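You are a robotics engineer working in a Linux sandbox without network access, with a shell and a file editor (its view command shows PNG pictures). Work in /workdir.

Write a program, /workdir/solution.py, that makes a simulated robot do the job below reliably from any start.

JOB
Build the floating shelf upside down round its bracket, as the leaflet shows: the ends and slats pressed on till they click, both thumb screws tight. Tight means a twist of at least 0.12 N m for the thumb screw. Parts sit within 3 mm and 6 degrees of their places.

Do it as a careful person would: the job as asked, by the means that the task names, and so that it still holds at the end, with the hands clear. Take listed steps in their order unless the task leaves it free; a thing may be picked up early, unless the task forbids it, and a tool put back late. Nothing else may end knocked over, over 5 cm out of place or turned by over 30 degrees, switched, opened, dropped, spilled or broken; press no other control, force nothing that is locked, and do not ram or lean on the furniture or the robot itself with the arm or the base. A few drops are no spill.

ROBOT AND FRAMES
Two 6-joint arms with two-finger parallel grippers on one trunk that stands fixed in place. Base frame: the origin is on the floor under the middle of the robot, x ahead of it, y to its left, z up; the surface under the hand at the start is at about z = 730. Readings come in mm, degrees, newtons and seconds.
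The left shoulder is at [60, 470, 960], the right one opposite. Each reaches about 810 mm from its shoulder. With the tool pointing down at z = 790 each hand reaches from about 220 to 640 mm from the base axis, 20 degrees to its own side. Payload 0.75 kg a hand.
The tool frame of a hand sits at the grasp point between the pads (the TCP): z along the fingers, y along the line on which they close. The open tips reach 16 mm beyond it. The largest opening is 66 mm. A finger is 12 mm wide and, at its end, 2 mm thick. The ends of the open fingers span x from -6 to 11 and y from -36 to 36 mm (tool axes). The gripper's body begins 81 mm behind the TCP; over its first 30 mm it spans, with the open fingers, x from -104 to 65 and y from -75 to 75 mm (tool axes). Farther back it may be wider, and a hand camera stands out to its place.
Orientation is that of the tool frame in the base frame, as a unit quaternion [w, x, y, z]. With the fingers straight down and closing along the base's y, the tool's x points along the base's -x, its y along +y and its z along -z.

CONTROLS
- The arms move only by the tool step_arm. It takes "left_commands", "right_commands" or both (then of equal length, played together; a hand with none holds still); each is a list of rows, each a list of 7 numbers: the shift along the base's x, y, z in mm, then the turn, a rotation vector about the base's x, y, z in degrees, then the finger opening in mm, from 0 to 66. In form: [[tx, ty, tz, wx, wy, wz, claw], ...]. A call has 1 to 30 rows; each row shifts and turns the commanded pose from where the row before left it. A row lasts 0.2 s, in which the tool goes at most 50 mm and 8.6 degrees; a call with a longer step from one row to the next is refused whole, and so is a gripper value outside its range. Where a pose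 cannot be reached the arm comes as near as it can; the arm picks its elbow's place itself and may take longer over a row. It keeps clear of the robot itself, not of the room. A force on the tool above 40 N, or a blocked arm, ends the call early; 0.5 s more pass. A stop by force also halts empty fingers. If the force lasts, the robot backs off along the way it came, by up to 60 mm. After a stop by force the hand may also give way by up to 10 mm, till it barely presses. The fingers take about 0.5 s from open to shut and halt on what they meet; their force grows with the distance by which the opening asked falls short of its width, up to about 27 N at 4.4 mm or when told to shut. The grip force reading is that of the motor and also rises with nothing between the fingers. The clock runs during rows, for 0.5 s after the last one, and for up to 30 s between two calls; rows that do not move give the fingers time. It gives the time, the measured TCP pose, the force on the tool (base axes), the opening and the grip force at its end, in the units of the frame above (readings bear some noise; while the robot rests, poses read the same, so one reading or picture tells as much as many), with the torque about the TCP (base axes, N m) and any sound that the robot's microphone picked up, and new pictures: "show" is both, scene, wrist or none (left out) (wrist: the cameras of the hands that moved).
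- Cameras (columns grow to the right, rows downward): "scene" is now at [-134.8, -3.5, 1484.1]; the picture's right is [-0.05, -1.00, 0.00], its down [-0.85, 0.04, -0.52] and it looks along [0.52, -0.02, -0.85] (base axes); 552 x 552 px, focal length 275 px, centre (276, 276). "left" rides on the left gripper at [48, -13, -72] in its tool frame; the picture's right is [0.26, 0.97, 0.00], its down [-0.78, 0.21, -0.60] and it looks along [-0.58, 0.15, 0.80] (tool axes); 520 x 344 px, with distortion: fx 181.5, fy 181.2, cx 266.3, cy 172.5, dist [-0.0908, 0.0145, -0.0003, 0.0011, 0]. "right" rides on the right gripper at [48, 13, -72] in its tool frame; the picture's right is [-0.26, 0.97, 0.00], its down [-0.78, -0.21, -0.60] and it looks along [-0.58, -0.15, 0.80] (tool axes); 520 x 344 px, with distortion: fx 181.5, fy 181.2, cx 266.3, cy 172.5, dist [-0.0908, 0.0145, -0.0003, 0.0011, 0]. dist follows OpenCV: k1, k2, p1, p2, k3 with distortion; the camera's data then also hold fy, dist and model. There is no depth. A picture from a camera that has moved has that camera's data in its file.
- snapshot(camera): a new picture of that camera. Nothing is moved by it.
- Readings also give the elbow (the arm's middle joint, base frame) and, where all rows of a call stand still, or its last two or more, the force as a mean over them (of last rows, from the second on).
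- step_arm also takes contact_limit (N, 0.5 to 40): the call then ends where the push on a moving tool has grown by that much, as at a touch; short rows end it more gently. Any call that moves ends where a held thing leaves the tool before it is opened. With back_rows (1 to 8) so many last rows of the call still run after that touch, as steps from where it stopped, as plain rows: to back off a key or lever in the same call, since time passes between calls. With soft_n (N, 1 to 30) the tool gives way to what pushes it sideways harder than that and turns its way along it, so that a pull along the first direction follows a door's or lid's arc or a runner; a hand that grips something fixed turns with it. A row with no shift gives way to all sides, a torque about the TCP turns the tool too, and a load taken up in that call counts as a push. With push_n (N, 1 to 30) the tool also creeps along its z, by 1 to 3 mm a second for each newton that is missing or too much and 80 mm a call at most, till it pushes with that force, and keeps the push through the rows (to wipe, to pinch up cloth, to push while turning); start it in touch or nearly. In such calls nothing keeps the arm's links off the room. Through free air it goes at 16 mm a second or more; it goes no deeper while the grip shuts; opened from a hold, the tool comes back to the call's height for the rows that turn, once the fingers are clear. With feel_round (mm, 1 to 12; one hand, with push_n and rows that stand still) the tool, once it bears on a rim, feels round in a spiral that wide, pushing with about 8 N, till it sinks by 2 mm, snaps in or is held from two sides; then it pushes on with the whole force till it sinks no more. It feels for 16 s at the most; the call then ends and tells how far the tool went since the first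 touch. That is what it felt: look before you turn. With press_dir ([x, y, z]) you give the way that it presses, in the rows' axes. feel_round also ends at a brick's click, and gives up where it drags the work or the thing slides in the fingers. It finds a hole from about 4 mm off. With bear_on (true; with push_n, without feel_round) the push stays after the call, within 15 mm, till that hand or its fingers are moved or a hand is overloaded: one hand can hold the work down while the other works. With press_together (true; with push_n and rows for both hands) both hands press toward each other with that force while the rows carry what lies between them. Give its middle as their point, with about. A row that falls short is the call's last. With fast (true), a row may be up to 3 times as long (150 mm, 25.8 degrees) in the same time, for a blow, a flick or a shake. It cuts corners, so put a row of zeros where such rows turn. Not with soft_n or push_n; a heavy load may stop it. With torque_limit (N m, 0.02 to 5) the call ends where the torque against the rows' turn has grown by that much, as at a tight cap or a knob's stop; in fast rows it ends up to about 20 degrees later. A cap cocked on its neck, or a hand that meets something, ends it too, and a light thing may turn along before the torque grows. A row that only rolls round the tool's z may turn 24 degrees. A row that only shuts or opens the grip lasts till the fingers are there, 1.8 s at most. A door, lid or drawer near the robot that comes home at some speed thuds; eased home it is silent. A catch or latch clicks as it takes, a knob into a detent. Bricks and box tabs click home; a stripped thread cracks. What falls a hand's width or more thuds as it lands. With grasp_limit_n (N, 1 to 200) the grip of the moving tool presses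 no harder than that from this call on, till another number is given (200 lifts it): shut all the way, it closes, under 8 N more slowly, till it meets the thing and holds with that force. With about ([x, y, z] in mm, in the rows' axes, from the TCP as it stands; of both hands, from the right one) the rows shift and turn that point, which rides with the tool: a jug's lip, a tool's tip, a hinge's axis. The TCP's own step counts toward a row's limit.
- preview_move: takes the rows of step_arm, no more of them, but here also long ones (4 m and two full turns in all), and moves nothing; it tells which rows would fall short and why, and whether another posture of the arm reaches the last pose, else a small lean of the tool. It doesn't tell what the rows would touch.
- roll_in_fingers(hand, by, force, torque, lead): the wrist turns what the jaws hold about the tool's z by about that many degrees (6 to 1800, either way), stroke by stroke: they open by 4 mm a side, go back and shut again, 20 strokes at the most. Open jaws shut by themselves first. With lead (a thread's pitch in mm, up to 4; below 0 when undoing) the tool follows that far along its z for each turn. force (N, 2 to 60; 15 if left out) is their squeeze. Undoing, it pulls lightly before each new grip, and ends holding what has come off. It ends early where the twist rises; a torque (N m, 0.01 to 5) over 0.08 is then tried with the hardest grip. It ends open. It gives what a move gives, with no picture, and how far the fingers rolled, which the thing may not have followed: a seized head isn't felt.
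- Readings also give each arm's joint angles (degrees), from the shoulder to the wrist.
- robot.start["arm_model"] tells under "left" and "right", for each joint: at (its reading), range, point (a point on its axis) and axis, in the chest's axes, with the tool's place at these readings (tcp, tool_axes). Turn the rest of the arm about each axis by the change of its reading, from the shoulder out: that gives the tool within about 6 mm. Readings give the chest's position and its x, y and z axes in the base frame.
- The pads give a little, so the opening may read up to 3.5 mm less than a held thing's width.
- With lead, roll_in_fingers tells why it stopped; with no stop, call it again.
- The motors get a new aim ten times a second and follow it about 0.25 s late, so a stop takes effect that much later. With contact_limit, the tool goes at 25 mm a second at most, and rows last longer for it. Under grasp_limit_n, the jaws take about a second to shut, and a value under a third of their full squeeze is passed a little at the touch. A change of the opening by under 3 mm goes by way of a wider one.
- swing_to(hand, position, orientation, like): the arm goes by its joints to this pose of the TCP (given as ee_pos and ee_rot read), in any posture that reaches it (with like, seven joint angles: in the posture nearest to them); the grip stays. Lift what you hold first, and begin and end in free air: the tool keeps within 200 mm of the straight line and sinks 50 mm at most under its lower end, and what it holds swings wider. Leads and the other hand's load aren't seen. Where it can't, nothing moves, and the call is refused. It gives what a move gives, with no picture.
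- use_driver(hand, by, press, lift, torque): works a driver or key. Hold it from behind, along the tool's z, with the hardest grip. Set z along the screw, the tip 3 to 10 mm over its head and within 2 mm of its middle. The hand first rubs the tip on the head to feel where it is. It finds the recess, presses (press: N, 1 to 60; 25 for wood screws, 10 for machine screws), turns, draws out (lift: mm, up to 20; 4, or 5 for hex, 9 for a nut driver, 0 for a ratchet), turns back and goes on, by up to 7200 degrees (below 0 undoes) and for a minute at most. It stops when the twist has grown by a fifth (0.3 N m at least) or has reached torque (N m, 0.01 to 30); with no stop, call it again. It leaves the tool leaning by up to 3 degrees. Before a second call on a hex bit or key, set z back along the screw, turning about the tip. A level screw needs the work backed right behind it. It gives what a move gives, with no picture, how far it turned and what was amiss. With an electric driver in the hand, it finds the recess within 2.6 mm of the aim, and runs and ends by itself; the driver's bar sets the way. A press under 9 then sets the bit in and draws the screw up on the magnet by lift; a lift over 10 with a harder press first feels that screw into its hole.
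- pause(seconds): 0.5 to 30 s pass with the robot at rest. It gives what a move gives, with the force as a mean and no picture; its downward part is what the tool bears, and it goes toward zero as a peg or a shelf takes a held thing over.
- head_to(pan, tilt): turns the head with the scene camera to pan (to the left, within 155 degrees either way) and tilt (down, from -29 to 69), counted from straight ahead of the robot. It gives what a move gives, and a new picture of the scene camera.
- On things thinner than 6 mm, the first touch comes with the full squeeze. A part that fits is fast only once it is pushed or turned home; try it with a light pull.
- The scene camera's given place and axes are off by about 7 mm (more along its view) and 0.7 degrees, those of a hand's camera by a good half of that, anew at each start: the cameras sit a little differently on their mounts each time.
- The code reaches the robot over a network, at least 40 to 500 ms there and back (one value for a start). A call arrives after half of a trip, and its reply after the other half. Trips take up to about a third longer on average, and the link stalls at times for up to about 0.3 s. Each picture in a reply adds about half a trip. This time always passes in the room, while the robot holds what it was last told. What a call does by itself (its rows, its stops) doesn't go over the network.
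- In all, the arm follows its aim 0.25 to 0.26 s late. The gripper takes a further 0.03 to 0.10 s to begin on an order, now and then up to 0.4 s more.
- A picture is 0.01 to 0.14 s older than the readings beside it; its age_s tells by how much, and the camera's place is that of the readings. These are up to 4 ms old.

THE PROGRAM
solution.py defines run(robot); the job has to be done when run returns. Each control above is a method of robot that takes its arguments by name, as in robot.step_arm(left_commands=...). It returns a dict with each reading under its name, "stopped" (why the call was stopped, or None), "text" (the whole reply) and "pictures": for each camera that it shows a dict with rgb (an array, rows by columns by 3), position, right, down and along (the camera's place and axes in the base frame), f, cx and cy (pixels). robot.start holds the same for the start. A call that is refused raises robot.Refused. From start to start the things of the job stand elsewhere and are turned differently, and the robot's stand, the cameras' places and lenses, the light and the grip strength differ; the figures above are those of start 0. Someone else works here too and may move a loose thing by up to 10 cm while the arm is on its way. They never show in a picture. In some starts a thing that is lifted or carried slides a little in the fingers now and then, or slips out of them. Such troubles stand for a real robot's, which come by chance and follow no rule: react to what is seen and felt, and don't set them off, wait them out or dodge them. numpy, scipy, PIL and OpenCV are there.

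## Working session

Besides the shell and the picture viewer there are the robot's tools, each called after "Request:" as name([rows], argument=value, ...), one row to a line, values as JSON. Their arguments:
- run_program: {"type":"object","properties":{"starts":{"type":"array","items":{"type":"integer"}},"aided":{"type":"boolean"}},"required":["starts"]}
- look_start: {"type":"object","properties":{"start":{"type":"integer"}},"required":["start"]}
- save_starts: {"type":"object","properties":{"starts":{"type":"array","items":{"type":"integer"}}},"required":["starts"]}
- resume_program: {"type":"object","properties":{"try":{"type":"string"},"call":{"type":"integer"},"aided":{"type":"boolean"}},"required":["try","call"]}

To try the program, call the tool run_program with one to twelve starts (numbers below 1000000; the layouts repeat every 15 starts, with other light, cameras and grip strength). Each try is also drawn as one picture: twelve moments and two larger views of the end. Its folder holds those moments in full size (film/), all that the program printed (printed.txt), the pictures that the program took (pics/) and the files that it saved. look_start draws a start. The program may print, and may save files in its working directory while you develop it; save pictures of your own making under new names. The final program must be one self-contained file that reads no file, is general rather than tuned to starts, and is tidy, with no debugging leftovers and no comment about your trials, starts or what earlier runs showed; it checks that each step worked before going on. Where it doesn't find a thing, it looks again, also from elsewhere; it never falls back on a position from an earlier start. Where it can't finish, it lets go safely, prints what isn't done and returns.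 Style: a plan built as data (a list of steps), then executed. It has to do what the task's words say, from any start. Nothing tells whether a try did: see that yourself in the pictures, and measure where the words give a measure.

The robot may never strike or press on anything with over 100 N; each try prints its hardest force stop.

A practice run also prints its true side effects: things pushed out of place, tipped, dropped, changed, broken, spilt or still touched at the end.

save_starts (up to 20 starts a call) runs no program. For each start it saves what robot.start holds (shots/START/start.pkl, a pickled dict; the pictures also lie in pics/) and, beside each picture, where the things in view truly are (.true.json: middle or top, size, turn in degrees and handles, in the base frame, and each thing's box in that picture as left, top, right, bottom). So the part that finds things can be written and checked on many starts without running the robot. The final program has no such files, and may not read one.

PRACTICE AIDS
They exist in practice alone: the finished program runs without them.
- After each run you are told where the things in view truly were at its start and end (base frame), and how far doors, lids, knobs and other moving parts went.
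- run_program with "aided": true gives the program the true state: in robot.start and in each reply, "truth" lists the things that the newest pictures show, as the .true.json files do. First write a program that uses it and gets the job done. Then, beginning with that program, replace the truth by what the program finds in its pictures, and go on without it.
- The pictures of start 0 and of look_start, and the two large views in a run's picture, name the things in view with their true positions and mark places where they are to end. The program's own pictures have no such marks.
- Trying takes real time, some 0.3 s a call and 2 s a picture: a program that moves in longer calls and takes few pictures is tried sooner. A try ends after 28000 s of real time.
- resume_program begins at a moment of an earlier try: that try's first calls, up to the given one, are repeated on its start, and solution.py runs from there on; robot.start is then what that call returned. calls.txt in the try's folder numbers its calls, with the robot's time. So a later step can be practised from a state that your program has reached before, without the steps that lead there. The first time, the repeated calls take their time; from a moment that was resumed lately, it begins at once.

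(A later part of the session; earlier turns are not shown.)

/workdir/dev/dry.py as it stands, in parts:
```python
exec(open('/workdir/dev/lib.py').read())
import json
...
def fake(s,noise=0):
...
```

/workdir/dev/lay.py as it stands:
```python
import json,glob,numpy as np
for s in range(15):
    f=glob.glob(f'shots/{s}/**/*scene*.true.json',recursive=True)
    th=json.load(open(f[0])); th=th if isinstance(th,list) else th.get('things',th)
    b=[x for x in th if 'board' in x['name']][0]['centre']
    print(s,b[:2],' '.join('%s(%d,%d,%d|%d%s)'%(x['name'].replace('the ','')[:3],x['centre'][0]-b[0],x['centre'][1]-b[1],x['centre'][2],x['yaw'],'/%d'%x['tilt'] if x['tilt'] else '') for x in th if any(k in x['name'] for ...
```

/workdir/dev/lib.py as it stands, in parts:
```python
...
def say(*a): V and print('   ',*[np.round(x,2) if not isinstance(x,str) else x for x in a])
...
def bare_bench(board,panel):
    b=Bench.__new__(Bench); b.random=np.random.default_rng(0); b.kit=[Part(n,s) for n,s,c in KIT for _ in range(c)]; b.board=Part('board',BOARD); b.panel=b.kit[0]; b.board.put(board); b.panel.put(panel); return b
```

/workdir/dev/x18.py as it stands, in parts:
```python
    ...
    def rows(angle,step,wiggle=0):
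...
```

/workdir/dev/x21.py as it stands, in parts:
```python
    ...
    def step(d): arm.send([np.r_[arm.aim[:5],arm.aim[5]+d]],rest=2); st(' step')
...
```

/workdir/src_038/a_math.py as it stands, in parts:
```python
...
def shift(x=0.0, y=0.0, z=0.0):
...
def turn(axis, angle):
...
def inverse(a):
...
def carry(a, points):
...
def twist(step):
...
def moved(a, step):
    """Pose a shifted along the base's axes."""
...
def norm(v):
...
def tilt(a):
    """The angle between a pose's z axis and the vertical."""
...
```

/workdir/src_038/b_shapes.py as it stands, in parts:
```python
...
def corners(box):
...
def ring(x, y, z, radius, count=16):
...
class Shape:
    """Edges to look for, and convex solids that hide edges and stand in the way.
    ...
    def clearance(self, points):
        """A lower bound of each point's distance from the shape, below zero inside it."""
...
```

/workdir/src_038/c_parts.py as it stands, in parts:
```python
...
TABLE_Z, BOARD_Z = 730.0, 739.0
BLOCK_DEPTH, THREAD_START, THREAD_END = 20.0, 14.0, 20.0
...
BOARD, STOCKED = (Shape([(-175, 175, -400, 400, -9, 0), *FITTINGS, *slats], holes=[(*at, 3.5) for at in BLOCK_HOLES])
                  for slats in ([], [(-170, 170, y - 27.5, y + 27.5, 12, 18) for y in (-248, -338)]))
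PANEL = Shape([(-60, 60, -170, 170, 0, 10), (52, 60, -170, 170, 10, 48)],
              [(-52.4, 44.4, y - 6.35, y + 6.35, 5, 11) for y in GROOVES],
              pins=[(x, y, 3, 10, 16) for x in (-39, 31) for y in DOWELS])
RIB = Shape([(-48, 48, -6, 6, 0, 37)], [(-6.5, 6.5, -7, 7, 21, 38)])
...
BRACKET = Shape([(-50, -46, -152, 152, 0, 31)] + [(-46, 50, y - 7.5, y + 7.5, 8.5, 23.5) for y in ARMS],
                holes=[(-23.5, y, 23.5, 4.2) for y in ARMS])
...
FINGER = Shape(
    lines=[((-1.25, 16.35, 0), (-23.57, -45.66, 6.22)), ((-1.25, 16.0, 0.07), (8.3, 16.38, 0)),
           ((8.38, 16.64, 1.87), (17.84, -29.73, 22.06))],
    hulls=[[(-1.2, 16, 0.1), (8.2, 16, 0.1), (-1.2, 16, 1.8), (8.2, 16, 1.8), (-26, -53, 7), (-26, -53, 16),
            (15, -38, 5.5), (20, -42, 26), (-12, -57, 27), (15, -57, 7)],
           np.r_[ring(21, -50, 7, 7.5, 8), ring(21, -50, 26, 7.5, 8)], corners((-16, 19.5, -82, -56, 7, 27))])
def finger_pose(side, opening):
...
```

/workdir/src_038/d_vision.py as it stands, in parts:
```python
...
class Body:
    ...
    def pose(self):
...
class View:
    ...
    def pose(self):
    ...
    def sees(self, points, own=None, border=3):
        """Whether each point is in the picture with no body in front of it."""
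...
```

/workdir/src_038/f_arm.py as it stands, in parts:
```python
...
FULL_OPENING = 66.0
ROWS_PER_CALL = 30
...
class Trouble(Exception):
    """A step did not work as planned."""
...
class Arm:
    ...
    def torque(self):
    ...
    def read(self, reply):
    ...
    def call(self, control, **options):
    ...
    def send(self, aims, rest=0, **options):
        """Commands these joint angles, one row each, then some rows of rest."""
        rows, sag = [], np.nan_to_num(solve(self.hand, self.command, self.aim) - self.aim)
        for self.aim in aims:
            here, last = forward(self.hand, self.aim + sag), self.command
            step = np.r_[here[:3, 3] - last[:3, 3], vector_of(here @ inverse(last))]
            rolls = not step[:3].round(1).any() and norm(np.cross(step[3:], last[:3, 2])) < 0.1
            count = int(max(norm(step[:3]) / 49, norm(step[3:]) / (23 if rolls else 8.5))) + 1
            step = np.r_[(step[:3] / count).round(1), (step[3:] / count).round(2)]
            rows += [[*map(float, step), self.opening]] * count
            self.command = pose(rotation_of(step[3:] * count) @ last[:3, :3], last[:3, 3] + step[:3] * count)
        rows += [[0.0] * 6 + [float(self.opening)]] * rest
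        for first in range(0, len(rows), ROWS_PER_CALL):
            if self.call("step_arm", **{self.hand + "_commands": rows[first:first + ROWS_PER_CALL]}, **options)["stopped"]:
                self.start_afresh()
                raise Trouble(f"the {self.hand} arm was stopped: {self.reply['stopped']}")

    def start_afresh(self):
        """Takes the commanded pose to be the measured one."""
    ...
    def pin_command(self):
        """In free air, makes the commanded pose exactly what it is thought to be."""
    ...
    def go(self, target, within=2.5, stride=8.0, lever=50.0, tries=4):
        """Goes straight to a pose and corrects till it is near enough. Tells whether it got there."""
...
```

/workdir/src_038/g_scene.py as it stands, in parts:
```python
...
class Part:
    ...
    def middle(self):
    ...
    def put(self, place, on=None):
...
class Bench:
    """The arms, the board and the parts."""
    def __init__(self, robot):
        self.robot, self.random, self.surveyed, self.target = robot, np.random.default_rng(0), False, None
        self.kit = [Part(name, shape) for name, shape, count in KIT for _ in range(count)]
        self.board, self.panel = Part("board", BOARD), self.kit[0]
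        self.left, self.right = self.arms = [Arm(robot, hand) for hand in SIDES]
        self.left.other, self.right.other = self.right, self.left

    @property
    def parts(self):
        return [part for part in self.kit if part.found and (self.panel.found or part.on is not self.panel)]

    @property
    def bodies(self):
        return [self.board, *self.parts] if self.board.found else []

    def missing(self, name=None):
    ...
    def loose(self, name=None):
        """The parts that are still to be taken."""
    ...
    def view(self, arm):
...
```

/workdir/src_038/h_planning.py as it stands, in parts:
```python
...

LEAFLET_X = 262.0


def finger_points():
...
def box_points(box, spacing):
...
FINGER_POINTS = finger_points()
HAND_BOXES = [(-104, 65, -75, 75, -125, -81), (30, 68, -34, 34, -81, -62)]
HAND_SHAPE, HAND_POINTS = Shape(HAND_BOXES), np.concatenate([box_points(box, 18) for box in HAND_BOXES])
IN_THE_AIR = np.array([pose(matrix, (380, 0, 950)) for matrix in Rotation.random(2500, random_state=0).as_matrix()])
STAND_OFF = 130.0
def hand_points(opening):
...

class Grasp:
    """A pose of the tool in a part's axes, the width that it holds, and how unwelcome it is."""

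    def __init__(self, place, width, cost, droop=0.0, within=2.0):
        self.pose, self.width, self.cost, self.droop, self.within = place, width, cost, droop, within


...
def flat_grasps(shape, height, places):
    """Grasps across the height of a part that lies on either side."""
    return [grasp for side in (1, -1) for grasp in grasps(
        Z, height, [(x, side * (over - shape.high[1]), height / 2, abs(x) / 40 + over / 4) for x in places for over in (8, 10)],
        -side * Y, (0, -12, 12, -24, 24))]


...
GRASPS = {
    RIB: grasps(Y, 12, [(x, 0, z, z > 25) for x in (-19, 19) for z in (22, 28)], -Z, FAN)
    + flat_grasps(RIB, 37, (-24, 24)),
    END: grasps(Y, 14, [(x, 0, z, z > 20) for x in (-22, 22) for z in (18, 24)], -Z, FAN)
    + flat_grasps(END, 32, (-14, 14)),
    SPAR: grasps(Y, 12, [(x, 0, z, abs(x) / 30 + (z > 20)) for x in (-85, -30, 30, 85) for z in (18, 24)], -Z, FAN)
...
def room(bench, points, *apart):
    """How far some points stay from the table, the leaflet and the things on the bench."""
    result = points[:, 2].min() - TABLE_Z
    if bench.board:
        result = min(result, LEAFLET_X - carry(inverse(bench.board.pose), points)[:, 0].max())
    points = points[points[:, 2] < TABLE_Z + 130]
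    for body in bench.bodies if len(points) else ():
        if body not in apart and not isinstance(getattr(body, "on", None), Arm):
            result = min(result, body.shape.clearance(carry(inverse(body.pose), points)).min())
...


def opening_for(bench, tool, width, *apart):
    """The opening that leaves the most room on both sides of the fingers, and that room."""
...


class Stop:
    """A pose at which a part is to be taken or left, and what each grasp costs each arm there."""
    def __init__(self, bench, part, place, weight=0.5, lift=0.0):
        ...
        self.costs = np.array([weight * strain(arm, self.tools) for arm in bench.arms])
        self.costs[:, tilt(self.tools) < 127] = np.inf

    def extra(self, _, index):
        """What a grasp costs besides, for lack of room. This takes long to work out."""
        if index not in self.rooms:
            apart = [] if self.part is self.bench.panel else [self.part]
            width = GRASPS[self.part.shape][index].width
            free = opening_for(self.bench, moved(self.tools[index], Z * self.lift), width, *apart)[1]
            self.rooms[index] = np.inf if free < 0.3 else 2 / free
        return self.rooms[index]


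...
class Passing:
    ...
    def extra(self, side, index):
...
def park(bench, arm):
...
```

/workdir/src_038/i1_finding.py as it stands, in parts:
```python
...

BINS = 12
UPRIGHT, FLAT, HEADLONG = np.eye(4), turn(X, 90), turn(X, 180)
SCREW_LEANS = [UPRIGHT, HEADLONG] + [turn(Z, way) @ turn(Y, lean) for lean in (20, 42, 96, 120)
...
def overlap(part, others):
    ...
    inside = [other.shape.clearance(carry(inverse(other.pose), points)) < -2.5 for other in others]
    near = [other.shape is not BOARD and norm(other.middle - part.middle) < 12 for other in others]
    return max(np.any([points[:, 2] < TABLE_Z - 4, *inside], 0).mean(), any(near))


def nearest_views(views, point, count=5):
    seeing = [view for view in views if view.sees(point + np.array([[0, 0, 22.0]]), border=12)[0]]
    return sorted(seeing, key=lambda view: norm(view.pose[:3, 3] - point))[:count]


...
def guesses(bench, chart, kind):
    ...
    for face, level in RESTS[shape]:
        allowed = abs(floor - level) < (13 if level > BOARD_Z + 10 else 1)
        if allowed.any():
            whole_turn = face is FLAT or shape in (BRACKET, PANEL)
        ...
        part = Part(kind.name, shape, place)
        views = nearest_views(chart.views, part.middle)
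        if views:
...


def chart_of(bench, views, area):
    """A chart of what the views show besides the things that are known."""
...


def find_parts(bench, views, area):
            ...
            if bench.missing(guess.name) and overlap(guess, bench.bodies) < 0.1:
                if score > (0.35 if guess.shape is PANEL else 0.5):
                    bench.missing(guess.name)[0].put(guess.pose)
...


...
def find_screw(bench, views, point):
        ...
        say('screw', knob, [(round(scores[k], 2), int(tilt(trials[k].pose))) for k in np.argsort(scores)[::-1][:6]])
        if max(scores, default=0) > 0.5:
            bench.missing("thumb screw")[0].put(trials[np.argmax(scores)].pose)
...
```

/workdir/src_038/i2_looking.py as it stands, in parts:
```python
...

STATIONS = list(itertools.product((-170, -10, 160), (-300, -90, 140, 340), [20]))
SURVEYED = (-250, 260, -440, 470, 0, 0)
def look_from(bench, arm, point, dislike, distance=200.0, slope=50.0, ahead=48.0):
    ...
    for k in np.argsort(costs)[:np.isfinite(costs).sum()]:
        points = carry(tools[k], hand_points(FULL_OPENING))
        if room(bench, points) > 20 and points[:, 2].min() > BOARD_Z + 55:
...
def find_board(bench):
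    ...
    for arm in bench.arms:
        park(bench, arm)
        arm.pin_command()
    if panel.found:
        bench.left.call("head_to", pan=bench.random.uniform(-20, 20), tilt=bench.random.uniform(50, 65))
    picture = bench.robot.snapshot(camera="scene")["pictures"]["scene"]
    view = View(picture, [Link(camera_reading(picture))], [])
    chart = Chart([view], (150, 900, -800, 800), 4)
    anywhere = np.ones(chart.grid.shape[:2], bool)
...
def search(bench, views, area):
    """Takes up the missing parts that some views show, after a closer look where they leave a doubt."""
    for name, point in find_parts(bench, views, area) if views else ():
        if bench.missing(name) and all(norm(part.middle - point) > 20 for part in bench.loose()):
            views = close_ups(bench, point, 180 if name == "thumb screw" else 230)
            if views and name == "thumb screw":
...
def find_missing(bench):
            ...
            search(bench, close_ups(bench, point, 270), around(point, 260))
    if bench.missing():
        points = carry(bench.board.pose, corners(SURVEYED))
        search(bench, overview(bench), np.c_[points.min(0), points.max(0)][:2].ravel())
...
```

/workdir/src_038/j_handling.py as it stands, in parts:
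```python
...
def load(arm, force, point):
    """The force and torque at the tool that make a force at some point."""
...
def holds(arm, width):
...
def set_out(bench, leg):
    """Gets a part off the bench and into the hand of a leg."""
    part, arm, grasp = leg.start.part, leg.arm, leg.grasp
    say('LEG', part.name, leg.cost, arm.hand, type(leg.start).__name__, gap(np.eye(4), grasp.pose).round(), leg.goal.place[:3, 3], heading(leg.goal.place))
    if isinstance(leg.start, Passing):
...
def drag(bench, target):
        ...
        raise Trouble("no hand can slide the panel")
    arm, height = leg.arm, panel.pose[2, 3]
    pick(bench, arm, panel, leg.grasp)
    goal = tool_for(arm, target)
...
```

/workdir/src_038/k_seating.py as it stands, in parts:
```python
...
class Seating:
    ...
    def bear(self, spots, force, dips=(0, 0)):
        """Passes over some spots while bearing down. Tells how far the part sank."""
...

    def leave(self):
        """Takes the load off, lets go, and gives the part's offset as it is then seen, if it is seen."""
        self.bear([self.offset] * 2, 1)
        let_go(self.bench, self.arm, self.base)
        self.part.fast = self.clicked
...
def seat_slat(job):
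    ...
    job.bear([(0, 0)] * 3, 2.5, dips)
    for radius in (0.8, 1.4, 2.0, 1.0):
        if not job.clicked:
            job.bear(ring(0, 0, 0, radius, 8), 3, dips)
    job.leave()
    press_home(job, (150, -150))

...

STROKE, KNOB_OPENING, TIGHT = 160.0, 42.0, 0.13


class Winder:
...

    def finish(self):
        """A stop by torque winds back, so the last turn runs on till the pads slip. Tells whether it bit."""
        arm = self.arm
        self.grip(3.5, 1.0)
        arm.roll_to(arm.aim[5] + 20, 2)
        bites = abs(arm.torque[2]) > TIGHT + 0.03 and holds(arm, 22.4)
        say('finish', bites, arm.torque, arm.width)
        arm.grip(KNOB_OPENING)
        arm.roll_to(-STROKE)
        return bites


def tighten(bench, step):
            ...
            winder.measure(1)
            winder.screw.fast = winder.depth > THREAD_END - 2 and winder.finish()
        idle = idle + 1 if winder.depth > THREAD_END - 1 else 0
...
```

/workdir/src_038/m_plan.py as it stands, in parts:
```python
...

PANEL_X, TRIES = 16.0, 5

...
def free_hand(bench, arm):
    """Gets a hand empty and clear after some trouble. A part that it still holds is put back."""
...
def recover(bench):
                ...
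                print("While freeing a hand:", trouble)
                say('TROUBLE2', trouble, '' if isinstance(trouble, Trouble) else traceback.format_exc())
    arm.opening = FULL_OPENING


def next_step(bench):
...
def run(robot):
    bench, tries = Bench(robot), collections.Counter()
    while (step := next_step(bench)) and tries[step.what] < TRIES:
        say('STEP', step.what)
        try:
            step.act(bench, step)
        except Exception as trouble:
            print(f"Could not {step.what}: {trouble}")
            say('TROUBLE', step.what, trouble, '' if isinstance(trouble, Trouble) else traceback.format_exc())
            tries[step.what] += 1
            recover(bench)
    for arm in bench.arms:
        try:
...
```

```bash
cd /workdir; grep -h 'out of reach' runs/038*/dev.txt | grep -v "robot's body" | cut -c1-200 | head; cat > dev/ed.py <<'E'
def ed(f,*pairs):
    f='/workdir/src/'+f if '/' not in f else f
    import glob
    f=glob.glob(f+'*')[0]; t=open(f).read()
    for a,b in zip(pairs[::2],pairs[1::2]):
        assert t.count(a)==1,(t.count(a),a)
        t=t.replace(a,b)
    open(f,'w').write(t)
def fn(f,name,new,end=None):
    "replaces a top-level def/class or (indented) method by name"
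    import glob,re
    f=glob.glob('/workdir/src/'+f+'*')[0]; t=open(f).read()
    m=list(re.finditer(r'^( *)(def|class) %s\b'%name,t,re.M)); assert len(m)==1,(name,len(m)); m=m[0]
    e=re.compile(r'\n\n+ {0,%d}\S'%len(m[1])).search(t,m.end())
    while e and len(m[1])==0 and t[e.start():e.end()].count('\n')<3: e=re.compile(r'\n\n+\S').search(t,e.end())
    open(f,'w').write(t[:m.start()]+new.strip('\n')+(t[e.start():] if e else '\n'))
E
cat > /tmp/e.py <<'E'
exec(open('/workdir/dev/ed.py').read())
ed('f_',
'''            if self.call("step_arm", **{self.hand + "_commands": rows[first:first + ROWS_PER_CALL]}, **options)["stopped"]:
                self.start_afresh()
                raise Trouble(f"the {self.hand} arm was stopped: {self.reply['stopped']}")
''','''            reply = self.call("step_arm", **{self.hand + "_commands": rows[first:first + ROWS_PER_CALL]}, **options)
            if reply["stopped"] or "out of reach" in reply["text"]:
                self.start_afresh()
                raise Trouble(f"the {self.hand} arm was stopped: {reply['stopped'] or 'it does not reach'}")
''')
ed('g_',
'''        self.left.other, self.right.other = self.right, self.left

''','''        self.left.other, self.right.other = self.right, self.left
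        self.leg, self.failed_legs = None, []

    @property
    def trunk(self):
        """The pose of the robot's own stand, as the arms' errors put it."""
        left, right = (arm.errors[6:9] for arm in self.arms)
        return shift(*(left + right) / 2) @ turn(Z, np.degrees((right - left)[0] / 940))

''')
ed('h_',
'LEAFLET_X = 262.0\n','''LEAFLET_X = 262.0
TRUNK = Shape([(-300, 198, -900, 900, 700, 838)] + [(-100, 190, y - 110, y + 110, 838, 1000) for y in (-470, 470)])
''',
'''    result = points[:, 2].min() - TABLE_Z
    if bench.board:
        result = min(result, LEAFLET_X - carry(inverse(bench.board.pose), points)[:, 0].max())
''','''    result = min(points[:, 2].min() - TABLE_Z, TRUNK.clearance(carry(inverse(bench.trunk), points)).min())
    if bench.board.found:
        result = min(result, LEAFLET_X - carry(inverse(bench.board.pose), points)[:, 0].max())
''',
'the table, the leaflet and','the table, the robot, the leaflet and',
'''        self.costs[:, tilt(self.tools) < 127] = np.inf
''','''        self.costs[:, tilt(self.tools) < 127] = np.inf
        for leg in bench.failed_legs:
            if leg.start.part.shape is part.shape:
                unlike = norm((self.tools - place @ leg.grasp.pose)[:, :3, :3].reshape(-1, 9))
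                self.costs[bench.arms.index(leg.arm)] += 0.5 * np.exp(-(unlike / 0.4) ** 2)
''')
ed('i1',
'''    near = [other.shape is not BOARD and norm(other.middle - part.middle) < 12 for other in others]
''','''    near = [other.shape not in (BOARD, PANEL, BRACKET) and norm(other.middle - part.middle) < 12 for other in others]
''',
'''def nearest_views(views, point, count=5):
    seeing = [view for view in views if view.sees(point + np.array([[0, 0, 22.0]]), border=12)[0]]
    return sorted(seeing, key=lambda view: norm(view.pose[:3, 3] - point))[:count]
''','''def nearest_views(views, part, count=5):
    points = carry(part.pose, part.shape.points[::9]) * (1, 1, 0) + (part.middle[2] + 22) * Z
    seeing = [view for view in views if view.sees(points, border=12).mean() > 0.3]
    return sorted(seeing, key=lambda view: norm(view.pose[:3, 3] - part.middle))[:count]
''',
'nearest_views(chart.views, part.middle)','nearest_views(chart.views, part)',
'''        allowed = abs(floor - level) < (13 if level > BOARD_Z + 10 else 1)
''','''        allowed = (abs(floor - level) < (13 if level > BOARD_Z + 10 else 1)) & (chart.grid[..., 0] > NEAREST_X)
''',
'BINS = 12\n','BINS, NEAREST_X = 12, 235.0\n',
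'''if score > (0.35 if guess.shape is PANEL else 0.5):''','''if score > (0.35 if guess.shape is PANEL else enough(bench)):''',
'''        if max(scores, default=0) > 0.5:''','''        if max(scores, default=0) > enough(bench):''',
'''def chart_of(''','''def enough(bench):
    """The score at which a part counts as found. It is lower after searches in vain."""
    return max(0.5 - 0.04 * bench.searches, 0.38)


def chart_of(''')
ed('g_','self.leg, self.failed_legs = None, []','self.leg, self.failed_legs, self.searches = None, [], 0')
ed('i2',
'STATIONS = list(itertools.product((-170, -10, 160), (-300, -90, 140, 340), [20]))',
'STATIONS = [*itertools.product((-170, 160), (-300, -90, 140, 340), [20]), *((-10, y, 20) for y in range(-390, 420, 200))]',
'''        if bench.missing(name) and all(norm(part.middle - point) > 20 for part in bench.loose()):
''','''        if bench.missing(name) and all(norm(part.middle - point) > 20 for part in bench.loose(name)):
''',
'''    if bench.missing():
        raise Trouble("not found''','''    bench.searches = bench.searches + 1 if bench.missing() else 0
    if bench.missing():
        raise Trouble("not found''')
ed('j_','''    part, arm, grasp = leg.start.part, leg.arm, leg.grasp
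''','''    part, arm, grasp, bench.leg = leg.start.part, leg.arm, leg.grasp, leg
''',
'''    arm, height = leg.arm, panel.pose[2, 3]
''','''    arm, height, bench.leg = leg.arm, panel.pose[2, 3], leg
''')
ed('k_',
'''    def leave(self):
        """Takes the load off, lets go, and gives the part's offset as it is then seen, if it is seen."""
        self.bear([self.offset] * 2, 1)
''','''    def leave(self, force=1.0, dips=(0, 0)):
        """Eases the load and lets go. Gives how far the part's corners are then from their places."""
        self.bear([self.offset] * 2, force, dips)
''',
'''    for radius in (0.8, 1.4, 2.0, 1.0):
        if not job.clicked:
            job.bear(ring(0, 0, 0, radius, 8), 3, dips)
    job.leave()
''','''    for radius in (1.2, 2.0, 2.8, 3.4, 1.0):
        if not job.clicked:
            job.bear(ring(0, 0, 0, radius, 8), 3, dips)
    job.leave(2, dips)
''',
'''    def finish(self):
        """A stop by torque winds back, so the last turn runs on till the pads slip. Tells whether it bit."""
''','''    def wring(self):
        """A stop by torque winds back, so the last turn runs on till the pads slip. Gives its twist."""
''',
'''        bites = abs(arm.torque[2]) > TIGHT + 0.03 and holds(arm, 22.4)
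        say('finish', bites, arm.torque, arm.width)
''','''        reached = abs(arm.torque[2]) * holds(arm, 22.4)
        say('finish', reached, arm.torque, arm.width)
''','        return bites\n','        return reached\n',
'''winder.depth > THREAD_END - 2 and winder.finish()''','''winder.depth > THREAD_END - 2 and any(winder.wring() > least for least in WRUNG)''',
'STROKE, KNOB_OPENING, TIGHT = 160.0, 42.0, 0.13\n','STROKE, KNOB_OPENING = 160.0, 42.0\nTIGHT, WRUNG = 0.13, (0.21, 0.19, 0.16)\n')
ed('m_',
'''                    park(bench, arm)
                free_hand(bench, arm)
                break
''','''                    park(bench, arm)
                free_hand(bench, arm)
                arm.opening = FULL_OPENING
                park(bench, arm)
                arm.pin_command()
                break
''',
'''traceback.format_exc())
    arm.opening = FULL_OPENING
''','''traceback.format_exc())
''',
'''    bench, tries = Bench(robot), collections.Counter()
    while (step := next_step(bench)) and tries[step.what] < TRIES:
        say('STEP', step.what)
        try:
            step.act(bench, step)
''','''    bench, tries = Bench(robot), collections.Counter()
    for _ in range(4 * len(PLAN)):
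        step, bench.leg = next_step(bench), None
        if step is None or tries[step.what] == TRIES:
            break
        say('STEP', step.what)
        try:
            step.act(bench, step)
            tries[step.what] = 0 if step.done(bench, step) else tries[step.what] + 1
''',
'''            tries[step.what] += 1
''','''            tries[step.what] += 1
            bench.failed_legs += [bench.leg] if bench.leg else []
''','PANEL_X, TRIES = 16.0, 5','PANEL_X, TRIES = 16.0, 6')
ed('/workdir/dev/lib.py','b.panel.put(panel); return b','b.panel.put(panel); b.searches=0; return b')
E
python /tmp/e.py && export OMP_NUM_THREADS=1 OPENBLAS_NUM_THREADS=1 && (python dev/dry.py 0 1 2 3 4 5 6 7 > /tmp/a.txt 2>&1 & python dev/dry.py 8 9 10 11 12 13 14 > /tmp/b.txt 2>&1; wait); cat /tmp/a.txt /tmp/b.txt
```

```text
0 18s t:L4>(144,295) DRAG10:3 r:L5>(-112,32) r:R1 r:L3 r:L1 s:L3 e:L5>(-112,0) e:R1 e:L1 b:R2 p:R2 d:R1 t:L5 t:L1
1 20s r:L2>(-112,0) t:L2>(144,295) DRAG-30:3 r:R1 r:L1 r:L1 s:L2 e:L5>(-112,16) e:R1 e:L1 b:L2 p:R4 d:R2 t:L2 t:L1
2 23s t:L3>(144,355) DRAG-30:6 r:L5>(-112,0) r:R1 r:L4 r:L1 s:L4 e:L5>(-112,0) e:R1 e:L1 b:R2 p:R4 d:R2 t:L7 t:L2
3 14s r:L2>(-112,0) DRAG-30:6 r:R1 r:L3 r:L1 s:L4 e:L5>(-112,16) e:R1 e:L1 b:R2 p:R4 d:R2 t:L6 t:L2
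4 57s e:L2>(-48,208) DRAG-30:6 r:L5>(-112,16) r:R1 r:L4 r:L1 PASSs:L23>(112,160) s:L4 e:L4>(-112,16) e:R1 e:L1 b:R2 p:R4 d:R2 t:L6 t:L2
5 36s r:L2>(-112,0) DRAG-30:6 PASSr:R17>(-112,-176) r:R1 r:R1 r:L1 s:L4 e:L5>(-112,0) e:R1 e:L1 b:R2 p:R4 d:R2 t:L6 t:L2
6 25s DRAG35:4 r:L5>(-112,32) r:R1 r:L5>(-112,32) r:R1 r:L2 s:L5 e:L6>(-112,192) e:R2 e:L1 b:R2 p:R3 d:R2 t:L5>(-16,144) t:R2 t:L1
7 34s b:R5>(-104,27) DRAG35:4 r:L5>(-112,64) r:R1 r:L6>(-112,32) r:R1 r:L2 s:L5 e:L5>(-112,32) e:R1 e:L1 b:R2 p:R3 d:R2 t:L6>(-16,144) t:R2 t:L6
8 39s t:L7>(144,295) DRAG-30:3 r:L5>(-80,160) r:R1 r:L5>(-112,176) r:R1 r:L5>(-160,304) r:R2 s:R5 e:L5>(-112,224) e:R1 e:L3 b:R2 p:R1 d:R1 t:L8>(-15,79) t:R1 t:L5
9 11s e:R2>(-112,-16) DRAG35:2 r:R2 r:L5 r:L2 s:L4 e:R1 e:L1 b:R2 p:R2 d:R1 t:L6>(-16,144) t:R2 t:L2
10 40s b:R6>(-104,-27) DRAG-30:6 r:L5>(-112,0) r:R1 r:L4 r:L2 s:L4 e:L5>(-112,-16) e:R1 e:L1 b:R2 p:R4 d:R2 PASSt:R9 t:L1
11 53s DRAG35:2 r:L5>(-112,16) r:R1 r:L5 r:L2 s:L4 e:L5>(-96,224) e:R1 e:L1 b:R2 p:R2 d:R1 PASSt:R9 t:L2
12 22s DRAG5:5 r:L5>(-112,32) r:R1 r:L5>(-112,32) r:R1 r:L2 s:L5 e:L5>(-112,0) e:R1 e:L1 b:R2 p:R4 d:R2 t:L7 t:L1
13 29s s:L5>(32,272) DRAG55:4 r:R1 r:L5>(-144,240) r:R2 r:L2 s:L5 e:L6>(-96,192) e:R2 e:L1 b:R2 p:R4 d:R2 t:L7 t:L2
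14 35s e:L2>(-16,288) t:L2>(144,355) DRAG10:3 r:L5>(-112,32) r:R1 r:L3 TROUBLE no hand can bring the rib to its place
```

```bash
cd /workdir; python dev/lay.py | sed -n '15p;6p;5p' | cut -c1-330; cat > /tmp/a.py <<'E'
__name__='x'
exec(open('/workdir/dev/dry.py').read())
b=fake(14); p=[p for p in b.loose('rib') if tilt(p.pose)>60][0]; print(p.pose)
st=Stop(b,p,p.pose)
for side in (0,1):
  for k in np.argsort(st.costs[side]+[g.cost for g in GRASPS[RIB]])[:14]:
    if np.isfinite(st.costs[side,k]):
        pts=carry(st.tools[k],hand_points(45)); print(side,k,st.costs[side,k].round(1),st.tools[k][:3,3],st.tools[k][:3,2],st.tools[k][:3,0],TRUNK.clearance(pts).min().round(),st.extra(side,k),[(q.name,q.shape.clearance(carry(inverse(q.pose),pts)).min().round(1)) for q in b.bodies if q is not p and q.shape.clearance(carry(inverse(q.pose),pts)).min()<3])
E
python /tmp/a.py
```

```text
4 [475.0, 0.0] not(-39,264,757|120) not(-101,318,757|-90) not(-97,366,757|-93) lon(-197,230,736|89/90) wal(-102,0,754|-90) she(10,130,758|173) she(40,345,758|-88) thu(45,225,754|-153) thu(181,243,745|27)
5 [475.0, 0.0] not(-1,41,757|-162) not(-195,69,736|-119/90) not(-84,353,757|86) lon(0,215,755|0) wal(-102,0,754|-90) she(40,285,758|-92) she(40,345,758|-88) thu(-10,405,743|-159/42) thu(181,198,745|4)
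14 [425.0, -50.0] not(-99,312,757|-67) not(-194,327,736|-119/90) not(-86,368,757|80) lon(0,215,755|0) wal(-102,0,754|-90) she(8,69,758|9) she(28,380,758|-57) thu(129,260,757|-107/11) thu(-26,165,754|2)
[[  0.87   0.    -0.48 239.97]
 [ -0.48   0.    -0.87 293.18]
 [  0.     1.     0.   736.  ]
 [  0.     0.     0.     1.  ]]
0 111 0.0 [256.8  262.7  747.05] [-0.18  0.1  -0.98] [-0.86  0.47  0.21] -5.0 inf [('board', np.float64(-4.4))]
0 91 0.1 [214.82 285.97 747.05] [-0.18  0.1  -0.98] [-0.86  0.47  0.21] -21.0 inf []
0 109 0.5 [255.05 263.67 748.  ] [-0. -0. -1.] [-0.87  0.48  0.  ] -19.0 inf [('board', np.float64(-3.7))]
0 108 0.6 [248.93 267.06 748.  ] [-0. -0. -1.] [ 0.87 -0.48  0.  ] -9.0 inf [('board', np.float64(-3.7))]
0 95 0.0 [216.36 285.11 745.71] [-0.36  0.2  -0.91] [-0.8   0.44  0.41] -13.0 inf [('rib', np.float64(1.9))]
0 115 0.0 [258.34 261.84 745.71] [-0.36  0.2  -0.91] [-0.8   0.44  0.41] 8.0 inf [('board', np.float64(-4.3))]
0 121 0.0 [256.8  262.7  749.05] [-0.18  0.1  -0.98] [-0.86  0.47  0.21] -5.0 inf [('board', np.float64(-4.4))]
0 101 0.1 [214.82 285.97 749.05] [-0.18  0.1  -0.98] [-0.86  0.47  0.21] -19.0 inf []
0 89 1.0 [213.07 286.94 748.  ] [-0. -0. -1.] [-0.87  0.48  0.  ] -28.0 inf []
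0 119 0.5 [255.05 263.67 750.  ] [-0. -0. -1.] [-0.87  0.48  0.  ] -19.0 inf [('board', np.float64(-3.7))]
0 88 1.1 [206.95 290.33 748.  ] [-0. -0. -1.] [ 0.87 -0.48  0.  ] -35.0 inf []
0 118 0.6 [248.93 267.06 750.  ] [-0. -0. -1.] [ 0.87 -0.48  0.  ] -7.0 inf [('board', np.float64(-3.7))]
0 105 0.0 [216.36 285.11 747.71] [-0.36  0.2  -0.91] [-0.8   0.44  0.41] -11.0 inf []
0 125 0.0 [258.34 261.84 747.71] [-0.36  0.2  -0.91] [-0.8   0.44  0.41] 10.0 inf [('board', np.float64(-4.1))]
```

```bash
cd /workdir; cat > /tmp/a.py <<'E'
exec(open('/workdir/dev/lib.py').read())
from scipy.optimize import least_squares
B=pickle.load(open('/tmp/B.pkl','rb'))
B=[b for b in B if abs(b[1][1,3])<340 or b[1][2,3]<790]
print(len(B))
Ts=np.array([b[1] for b in B])
# project on the x-z plane: distance from quarter-plane corner to convex hull of each box
def dist(boxpts,xf,zt):
    w=(Ts[:,None,:3,:3]@boxpts[None,:,:,None])[...,0]+Ts[:,None,:3,3]
    a=np.radians(np.linspace(0,90,46)); n=np.c_[np.cos(a),np.sin(a)]
    return ((w[...,[0,2]]-(xf,zt))@n.T).min(1).max(1)
def f(x):
    xf,zt=x[:2]; bx=x[2:].reshape(-1,5)
    return np.min([dist(corners((a,b,-c,c,d,e)),xf,zt) for a,b,c,d,e in bx],0)
rng=np.random.default_rng(0); res=[]
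for k in range(40):
    x0=np.r_[185,845,-104,65,30,-125,-81, -30,30,75,-125,-81, 30,68,30,-90,-60,-35,35,35,-230,-125.]; s=x0+rng.normal(size=len(x0))*10*(k>0)
    r=least_squares(lambda x:np.r_[f(x),(x-x0)*.03],s,loss='soft_l1',f_scale=2); res.append((r.cost,r.x))
for c,x in sorted(res,key=lambda r:r[0])[:3]: print(round(c),x[:2],x[2:].reshape(-1,5).round(),np.percentile(f(x),[0,5,25,50,75,95,100]))
x=sorted(res,key=lambda r:r[0])[0][1]; e=f(x)
for k in np.argsort(-abs(e))[:8]: print(e[k].round(),B[k][0],B[k][1][:3,3],'z',B[k][1][:3,2],'x',B[k][1][:3,0],B[k][2][0],B[k][3])
E
python /tmp/a.py
```

```text
143
413 [183.29 831.18] [[   6.   -2.   35. -132.   10.]
 [ -18.   22.   58. -138.  -50.]
 [  13.  -12.  -51.  -80.  -25.]
 [-105.   63.   -8. -235.  -90.]] [-10.42  -4.22  -1.59  -0.07   1.86   6.05  12.08]
442 [178.4 829.9] [[-109.   68.   12. -158.  -92.]
 [ -22.   23.   57. -154.  -34.]
 [  -8.   10.   40. -118.   11.]
 [ -17.   16.   74. -207.  -75.]] [-10.32  -4.74  -2.02   0.14   1.56   6.45  15.86]
489 [176.97 829.36] [[ -23.   25.   59. -148.  -34.]
 [ -74.   28.   70. -101.  -88.]
 [  -9.   11.   42. -117.   11.]
 [ -35.   62.    0. -227.  -71.]] [-12.98  -4.84  -2.13   0.04   1.76   6.29  21.86]
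12.0 left [223.   407.39 770.49] z [ 0.04  0.02 -1.  ] x [-1.    0.04 -0.04] -9.0 1
11.0 left [276.   268.31 766.89] z [ 0.27 -0.4  -0.88] x [-0.13 -0.92  0.38] -9.0 1
-10.0 right [ 253.   -241.73  760.74] z [ 0.17 -0.6  -0.79] x [-0.96  0.09 -0.27] -9.0 0
9.0 left [269.   329.89 745.43] z [ 0.14 -0.58 -0.81] x [ 0.3  -0.75  0.59] -9.0 1
9.0 right [ 244.5  -354.78  778.  ] z [ 0.13 -0.53 -0.84] x [-0.99 -0.03 -0.14] 0.0 0
-8.0 left [254.68 244.63 852.  ] z [ 0.71  0.36 -0.6 ] x [0.41 0.49 0.77] 0.0 0
8.0 left [282.91 354.02 789.  ] z [ 0.47  0.02 -0.88] x [0.1  0.99 0.07] 0.0 1
8.0 left [256.    58.69 775.22] z [ 0.03 -0.77 -0.63] x [-0.49 -0.56  0.67] -9.0 0
```

```bash
cd /workdir; ls runs/038_start10/film runs/038_start10/pics | head -30; python dev/mont.py pics/a.png 2 2.0 0 start0/pics/000_scene.png:110,70,400,230 start0/pics/000_right.png:0,0,300,200 
```

```text
runs/038_start10/film:
00_0s.png
01_37s.png
02_104s.png
03_165s.png
04_234s.png
05_373s.png
06_518s.png
07_791s.png
08_926s.png
09_1082s.png
10_1343s.png
11_1547s.png

runs/038_start10/pics:
000_left.json
000_left.png
000_right.json
000_right.png
000_scene.json
000_scene.png
006_scene.json
006_scene.png
011_left.json
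011_left.png
013_left.json
013_left.png
015_left.json
015_left.png
016_left.json
```

View /workdir/pics/a.png

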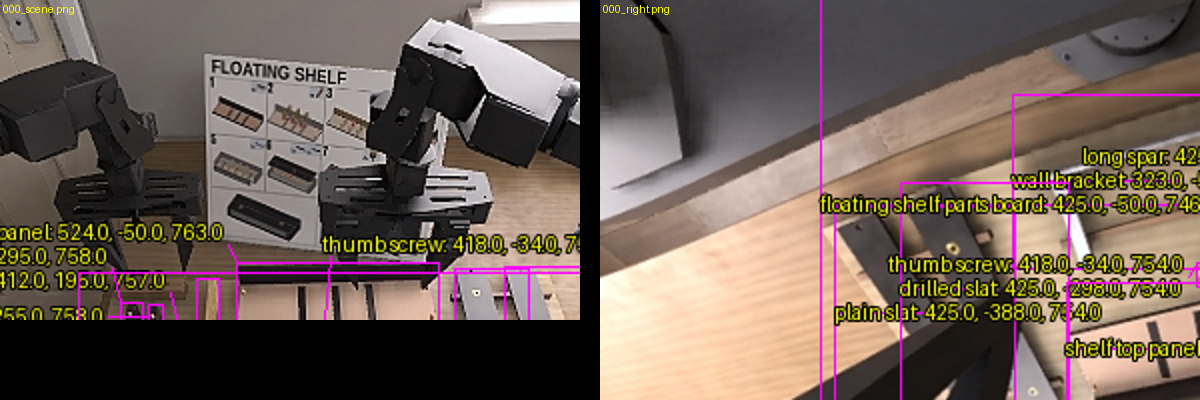

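```bash
cd /workdir; cat > /tmp/a.py <<'E'
exec(open('/workdir/dev/lib.py').read())
from scipy.optimize import least_squares
B=pickle.load(open('/tmp/B.pkl','rb'))
B=[b for b in B if abs(b[1][1,3])<340 or b[1][2,3]<790]
Ts=np.array([b[1] for b in B]); op=np.array([66 if b[3] else 15 for b in B])
a=np.radians(np.linspace(-90,90,61)); n=np.c_[np.cos(a),np.sin(a)]
def dist(pts,xf,zt,zb):
    w=(Ts[:,None,:3,:3]@pts[...,None])[...,0]+Ts[:,None,:3,3]
    return ((w[...,[0,2]]@n.T).min(1)-np.maximum(n@(xf,zt),n@(xf,zb))).max(1)
FP=[np.array([carry(finger_pose(s,o),FINGER.corners) for o in op]) for s in (1,-1)]
def parts(x):
    xf,zt,zb,r=x[:4]; bx=x[4:].reshape(-1,5)
    return np.array([dist(corners((a,b,-c,c,d,e))[None],xf,zt,zb) for a,b,c,d,e in bx]+[dist(p,xf,zt,zb) for p in FP])-r
f=lambda x:parts(x).min(0)
rng=np.random.default_rng(0); res=[]
for k in range(25):
    x0=np.r_[172,828,790,12,-104,65,15,-125,-81, -20,20,75,-115,-81, 30,68,25,-90,-60,-25,25,25,-230,-125.]; s=x0+rng.normal(size=len(x0))*8*(k>0)
    r=least_squares(lambda x:np.r_[f(x),(x-x0)*.04],s,loss='soft_l1',f_scale=2); res.append((r.cost,r.x))
for c,x in sorted(res,key=lambda r:r[0])[:3]: print(round(c),x[:4],x[4:].reshape(-1,5).round(),np.percentile(f(x),[0,5,25,50,75,95,100]),np.bincount(parts(x).argmin(0)))
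x=sorted(res,key=lambda r:r[0])[0][1]; e=f(x)
for k in np.argsort(-abs(e))[:6]: print(e[k].round(),parts(x).argmin(0)[k],B[k][0],B[k][1][:3,3],'z',B[k][1][:3,2],'x',B[k][1][:3,0],B[k][2][0],B[k][3])
E
python /tmp/a.py
```

```text
707 [144.72 799.66 798.82  41.44] [[-108.   70.   18. -136. -109.]
 [ -13.   15.   47. -129.   -8.]
 [ -16.   37.  -75.  -99.  -99.]
 [ -28.   26.   25. -229. -126.]] [-13.29  -7.34  -2.35   0.14   2.35  10.41  16.95] [13 69  8  0 31 22]
742 [146.14 800.75 797.09  39.86] [[-108.   70.   18. -132. -109.]
 [ -12.   14.   46. -126.   -7.]
 [  30.   32.  -58.  -66.  -53.]
 [ -25.   25.   25. -230. -125.]] [-12.81  -8.09  -2.39   0.02   2.59  11.63  15.8 ] [13 62 13  0 33 22]
763 [149.91 802.82 798.36  35.77] [[-105.   34.   27. -151. -111.]
 [ -13.   15.   48. -129.  -10.]
 [  36.   58.    0.  -69.  -90.]
 [ -25.   25.   25. -230. -125.]] [-10.79  -5.94  -2.38   0.07   2.27  11.43  21.39] [ 8 70  8  0 33 24]
17.0 1 left [216.   300.59 828.24] z [-0.4   0.25 -0.88] x [-0.16  0.93  0.34] -9.0 0
-13.0 4 right [ 175.38 -125.83  846.  ] z [-0.    0.25 -0.97] x [ 0.08 -0.97 -0.25] 0.0 1
13.0 1 right [ 210.9 -220.6  843. ] z [-0.3   0.5  -0.81] x [-0.51  0.64  0.58] 0.0 0
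13.0 4 left [215.   274.62 823.98] z [-0.54 -0.15 -0.83] x [-0.56 -0.67  0.49] -9.0 0
12.0 4 left [236.   267.19 748.57] z [-0.02  0.09 -1.  ] x [-0.98 -0.18  0.01] -9.0 1
12.0 4 right [ 212.   -318.79  824.25] z [-0.6   0.15 -0.79] x [ 0.31 -0.86 -0.4 ] -9.0 0
```

```bash
cd /workdir; cat > /tmp/a.py <<'E'
exec(open('/workdir/dev/lib.py').read())
from scipy.optimize import least_squares
B=pickle.load(open('/tmp/B.pkl','rb'))
B=[b for b in B if abs(b[1][1,3])<340 or b[1][2,3]<790]
Ts=np.array([b[1] for b in B]); op=np.array([66 if b[3] else 15 for b in B])
a=np.radians(np.linspace(-90,90,61)); n=np.c_[np.cos(a),np.sin(a)]
def dist(pts,xf,zt,zb):
    w=(Ts[:,None,:3,:3]@pts[...,None])[...,0]+Ts[:,None,:3,3]
    return ((w[...,[0,2]]@n.T).min(1)-np.maximum(n@(xf,zt),n@(xf,zb))).max(1)
def parts(x):
    xf,zt,zb,r=x[:4]; bx=x[4:].reshape(-1,5)
    return np.array([dist(corners((a,b,-c,c,d,e))[None],xf,zt,zb) for a,b,c,d,e in bx]+[dist(carry(finger_pose(s,66),FINGER.corners)[None],xf,zt,zb) for s in (1,-1)])-r
f=lambda x:parts(x).min(0)
rng=np.random.default_rng(0); res=[]
for k in range(25):
    x0=np.r_[172,828,780,10,-104,65,15,-135,-95, -20,20,70,-115,-81, 30,68,25,-90,-60,-25,25,25,-230,-125.]; s=x0+rng.normal(size=len(x0))*8*(k>0)
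    r=least_squares(lambda x:np.r_[f(x),(x-x0)*.06],s,loss='soft_l1',f_scale=2); res.append((r.cost,r.x))
for c,x in sorted(res,key=lambda r:r[0])[:3]: print(round(c),x[:4],x[4:].reshape(-1,5).round(),np.percentile(f(x),[0,5,25,50,75,95,100]),np.bincount(parts(x).argmin(0)))
x=sorted(res,key=lambda r:r[0])[0][1]; e=f(x)
for k in np.argsort(-abs(e))[:6]: print(e[k].round(),parts(x).argmin(0)[k],B[k][0],B[k][1][:3,3],'z',B[k][1][:3,2],'x',B[k][1][:3,0],B[k][2][0],B[k][3])
E
python /tmp/a.py
```

```text
240 [174.02 823.06 771.31   5.63] [[-104.   58.   23. -135. -101.]
 [ -19.   15.   74. -105.  -73.]
 [  18.   61.    0.  -89.  -62.]
 [ -27.   30.   21. -217. -123.]] [-10.15  -3.24  -1.29  -0.09   1.35   3.92   8.23] [ 9  9  7  0 62 56]
240 [173.97 822.98 771.33   5.72] [[-104.   54.   24. -136. -101.]
 [ -18.   15.   74. -115.  -73.]
 [  30.   61.    0.  -80.  -62.]
 [ -25.   25.   25. -230. -125.]] [-10.02  -3.26  -1.29  -0.11   1.34   3.92   8.22] [ 8  9  8  0 62 56]
240 [174.04 823.04 771.22   5.63] [[-103.   52.   25. -138. -101.]
 [ -18.   15.   74. -117.  -73.]
 [  37.   61.    0.  -79.  -62.]
 [ -24.   30.   26. -226. -128.]] [-10.02  -3.3   -1.27  -0.04   1.32   4.04   8.22] [ 8  9  8  0 62 56]
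-10.0 2 right [ 243.   -284.34  785.  ] z [ 0.25  0.77 -0.58] x [-0.96  0.27 -0.04] -9.0 1
8.0 4 left [244.   451.53 785.52] z [ 0.01 -0.43 -0.9 ] x [ 0.38 -0.84  0.4 ] -9.0 0
6.0 4 right [ 230.   -290.32  779.04] z [-0.17  0.32 -0.93] x [ 0.64 -0.69 -0.35] -9.0 0
6.0 4 right [ 231.   -123.39  805.55] z [ 0.15  0.12 -0.98] x [ 0.78 -0.62  0.04] -9.0 1
5.0 5 left [232.    64.92 781.51] z [-0.02 -0.05 -1.  ] x [ 0.77  0.64 -0.05] -9.0 1
5.0 5 left [250.   263.03 797.38] z [ 0.26  0.3  -0.92] x [0.41 0.82 0.39] -9.0 0
```

```bash
cd /workdir; cat > /tmp/e.py <<'E'
exec(open('/workdir/dev/ed.py').read())
ed('h_',
'''TRUNK = Shape([(-300, 198, -900, 900, 700, 838)] + [(-100, 190, y - 110, y + 110, 838, 1000) for y in (-470, 470)])
''','''TRUNK = Shape([(-300, 183, -900, 900, 762, 832)] + [(-100, 175, y - 100, y + 100, 832, 1000) for y in (-470, 470)])
''',
'''HAND_BOXES = [(-104, 65, -75, 75, -125, -81), (30, 68, -34, 34, -81, -62)]
HAND_SHAPE, HAND_POINTS = Shape(HAND_BOXES), np.concatenate([box_points(box, 18) for box in HAND_BOXES])
''','''HAND_BOXES = [(-104, 62, -25, 25, -136, -100), (-20, 18, -75, 75, -115, -73), (18, 66, -30, 30, -100, -62)]
HAND_POINTS = np.concatenate([box_points(box, 14) for box in HAND_BOXES])
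HAND_SHAPE = Shape([(-104, 65, -75, 75, -125, -81), (30, 68, -34, 34, -81, -62)])
''',
'''            free = opening_for(self.bench, moved(self.tools[index], Z * self.lift), width, *apart)[1]
''','''            tool = moved(self.tools[index], Z * self.lift)
            free = min(opening_for(self.bench, tool, width, *apart)[1], off_trunk(self.bench, tool))
''',
'''def opening_for(''','''def off_trunk(bench, tool):
    """How far a hand that comes down to a pose stays from the robot, which takes its fingers to be open."""
    points = carry(inverse(bench.trunk) @ tool, OPEN_HAND)
    return min(TRUNK.clearance(points + height * (Z - 0.1 * X)).min() for height in (0, 30, 65))


def opening_for(''',
'''class Grasp:''','''OPEN_HAND = hand_points(FULL_OPENING)


class Grasp:''')
ed('i2','carry(tools[k], hand_points(FULL_OPENING))','carry(tools[k], OPEN_HAND)')
ed('i1','12, 235.0','12, 212.0')
E
python /tmp/e.py; cat > /tmp/a.py <<'E'
__name__='x'
exec(open('/workdir/dev/dry.py').read())
B=pickle.load(open('/tmp/B.pkl','rb')); d=np.array([TRUNK.clearance(carry(b[1],OPEN_HAND)).min() for b in B]); print(np.percentile(d,[0,5,25,50,75,95,100]),len(OPEN_HAND))
for k in np.argsort(-d)[:5]: print(d[k].round(),B[k][1][:3,3],B[k][1][:3,2],B[k][1][:3,0])
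b=fake(14); p=[p for p in b.loose('rib') if tilt(p.pose)>60][0]
st=Stop(b,p,p.pose)
for side in (0,1):
  for k in np.argsort(st.costs[side]+[g.cost for g in GRASPS[RIB]])[:40]:
    if np.isfinite(st.costs[side,k]):
        pts=carry(st.tools[k],hand_points(45)); o=[(q.name,float(q.shape.clearance(carry(inverse(q.pose),pts)).min().round(1))) for q in b.bodies if q is not p and q.shape.clearance(carry(inverse(q.pose),pts)).min()<3]
        if not o or o[0][1]>-2: print(side,k,st.costs[side,k].round(1),st.tools[k][:3,3],st.tools[k][:3,2],st.tools[k][:3,0],off_trunk(b,st.tools[k]).round(),st.extra(side,k),o)
E
python /tmp/a.py
```

```text
[-43.85 -25.66  -5.55  -4.35  -2.63   1.32   5.99] 958
6.0 [245.    70.01 776.78] [ 0.21  0.06 -0.98] [0.77 0.6  0.21]
5.0 [250.   263.03 797.38] [ 0.26  0.3  -0.92] [0.41 0.82 0.39]
5.0 [238.   192.16 771.09] [-0.05 -0.19 -0.98] [ 0.55  0.82 -0.18]
4.0 [241.   153.82 778.26] [ 0.03 -0.05 -1.  ] [ 0.55  0.83 -0.03]
4.0 [ 230.   -290.32  779.04] [-0.17  0.32 -0.93] [ 0.64 -0.69 -0.35]
0 91 0.1 [214.82 285.97 747.05] [-0.18  0.1  -0.98] [-0.86  0.47  0.21] -13.0 inf []
0 95 0.0 [216.36 285.11 745.71] [-0.36  0.2  -0.91] [-0.8   0.44  0.41] -3.0 inf []
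0 101 0.1 [214.82 285.97 749.05] [-0.18  0.1  -0.98] [-0.86  0.47  0.21] -11.0 inf []
0 89 1.0 [213.07 286.94 748.  ] [-0. -0. -1.] [-0.87  0.48  0.  ] -22.0 inf []
0 88 1.1 [206.95 290.33 748.  ] [-0. -0. -1.] [ 0.87 -0.48  0.  ] -19.0 inf []
0 105 0.0 [216.36 285.11 747.71] [-0.36  0.2  -0.91] [-0.8   0.44  0.41] -3.0 inf []
0 99 0.9 [213.07 286.94 750.  ] [-0. -0. -1.] [-0.87  0.48  0.  ] -20.0 inf []
0 98 1.0 [206.95 290.33 750.  ] [-0. -0. -1.] [ 0.87 -0.48  0.  ] -19.0 inf []
```

```bash
cd /workdir; cat > /tmp/e.py <<'E'
exec(open('/workdir/dev/ed.py').read())
ed('h_','flat_grasps(RIB, 37, (-24, 24))','flat_grasps(RIB, 37, (-26, -14, 14, 26))','(0, -12, 12, -24, 24))]','(0, -12, 12, -24, 24, -34, 34))]')
E
python /tmp/e.py; python /tmp/a.py | tail -n +7; export OMP_NUM_THREADS=1 OPENBLAS_NUM_THREADS=1 && (python dev/dry.py 14 9 > /tmp/a.txt 2>&1 & python dev/dry.py 5 4 > /tmp/b.txt 2>&1; wait); cat /tmp/a.txt /tmp/b.txt
```

```text
0 119 0.0 [223.57 281.12 747.05] [-0.18  0.1  -0.98] [-0.86  0.47  0.21] -11.0 inf []
0 91 0.1 [213.07 286.94 747.05] [-0.18  0.1  -0.98] [-0.86  0.47  0.21] -13.0 inf []
0 123 0.0 [225.11 280.27 745.71] [-0.36  0.2  -0.91] [-0.8   0.44  0.41] -3.0 inf []
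0 133 0.0 [223.57 281.12 749.05] [-0.18  0.1  -0.98] [-0.86  0.47  0.21] -9.0 inf []
0 117 0.9 [221.82 282.09 748.  ] [-0. -0. -1.] [-0.87  0.48  0.  ] -22.0 inf []
0 95 0.0 [214.61 286.08 745.71] [-0.36  0.2  -0.91] [-0.8   0.44  0.41] -5.0 inf []
0 116 1.0 [215.69 285.48 748.  ] [-0. -0. -1.] [ 0.87 -0.48  0.  ] -11.0 inf []
0 105 0.1 [213.07 286.94 749.05] [-0.18  0.1  -0.98] [-0.86  0.47  0.21] -11.0 inf []
0 137 0.0 [225.11 280.27 747.71] [-0.36  0.2  -0.91] [-0.8   0.44  0.41] -1.0 inf []
0 127 0.0 [226.18 279.67 744.33] [-0.49  0.27 -0.83] [-0.73  0.4   0.56] 6.0 inf [('board', 2.9)]
0 89 1.0 [211.32 287.91 748.  ] [-0. -0. -1.] [-0.87  0.48  0.  ] -22.0 inf []
0 131 0.8 [221.82 282.09 750.  ] [-0. -0. -1.] [-0.87  0.48  0.  ] -20.0 inf []
0 88 1.1 [205.2 291.3 748. ] [-0. -0. -1.] [ 0.87 -0.48  0.  ] -21.0 inf []
0 130 0.9 [215.69 285.48 750.  ] [-0. -0. -1.] [ 0.87 -0.48  0.  ] -10.0 inf []
0 124 0.8 [212.4  287.31 745.71] [ 0.36 -0.2  -0.91] [ 0.8  -0.44  0.41] -33.0 inf []
0 109 0.0 [214.61 286.08 747.71] [-0.36  0.2  -0.91] [-0.8   0.44  0.41] -5.0 inf []
0 99 0.0 [215.69 285.49 744.33] [-0.49  0.27 -0.83] [-0.73  0.4   0.56] -5.0 inf []
0 103 1.0 [211.32 287.91 750.  ] [-0. -0. -1.] [-0.87  0.48  0.  ] -20.0 inf []
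0 141 0.0 [226.18 279.67 746.33] [-0.49  0.27 -0.83] [-0.73  0.4   0.56] 6.0 1.0095407784247517 []
Still running in the background as job /tmp/bash_jobs.1000/d075aa139e00 (pid 7562).
```

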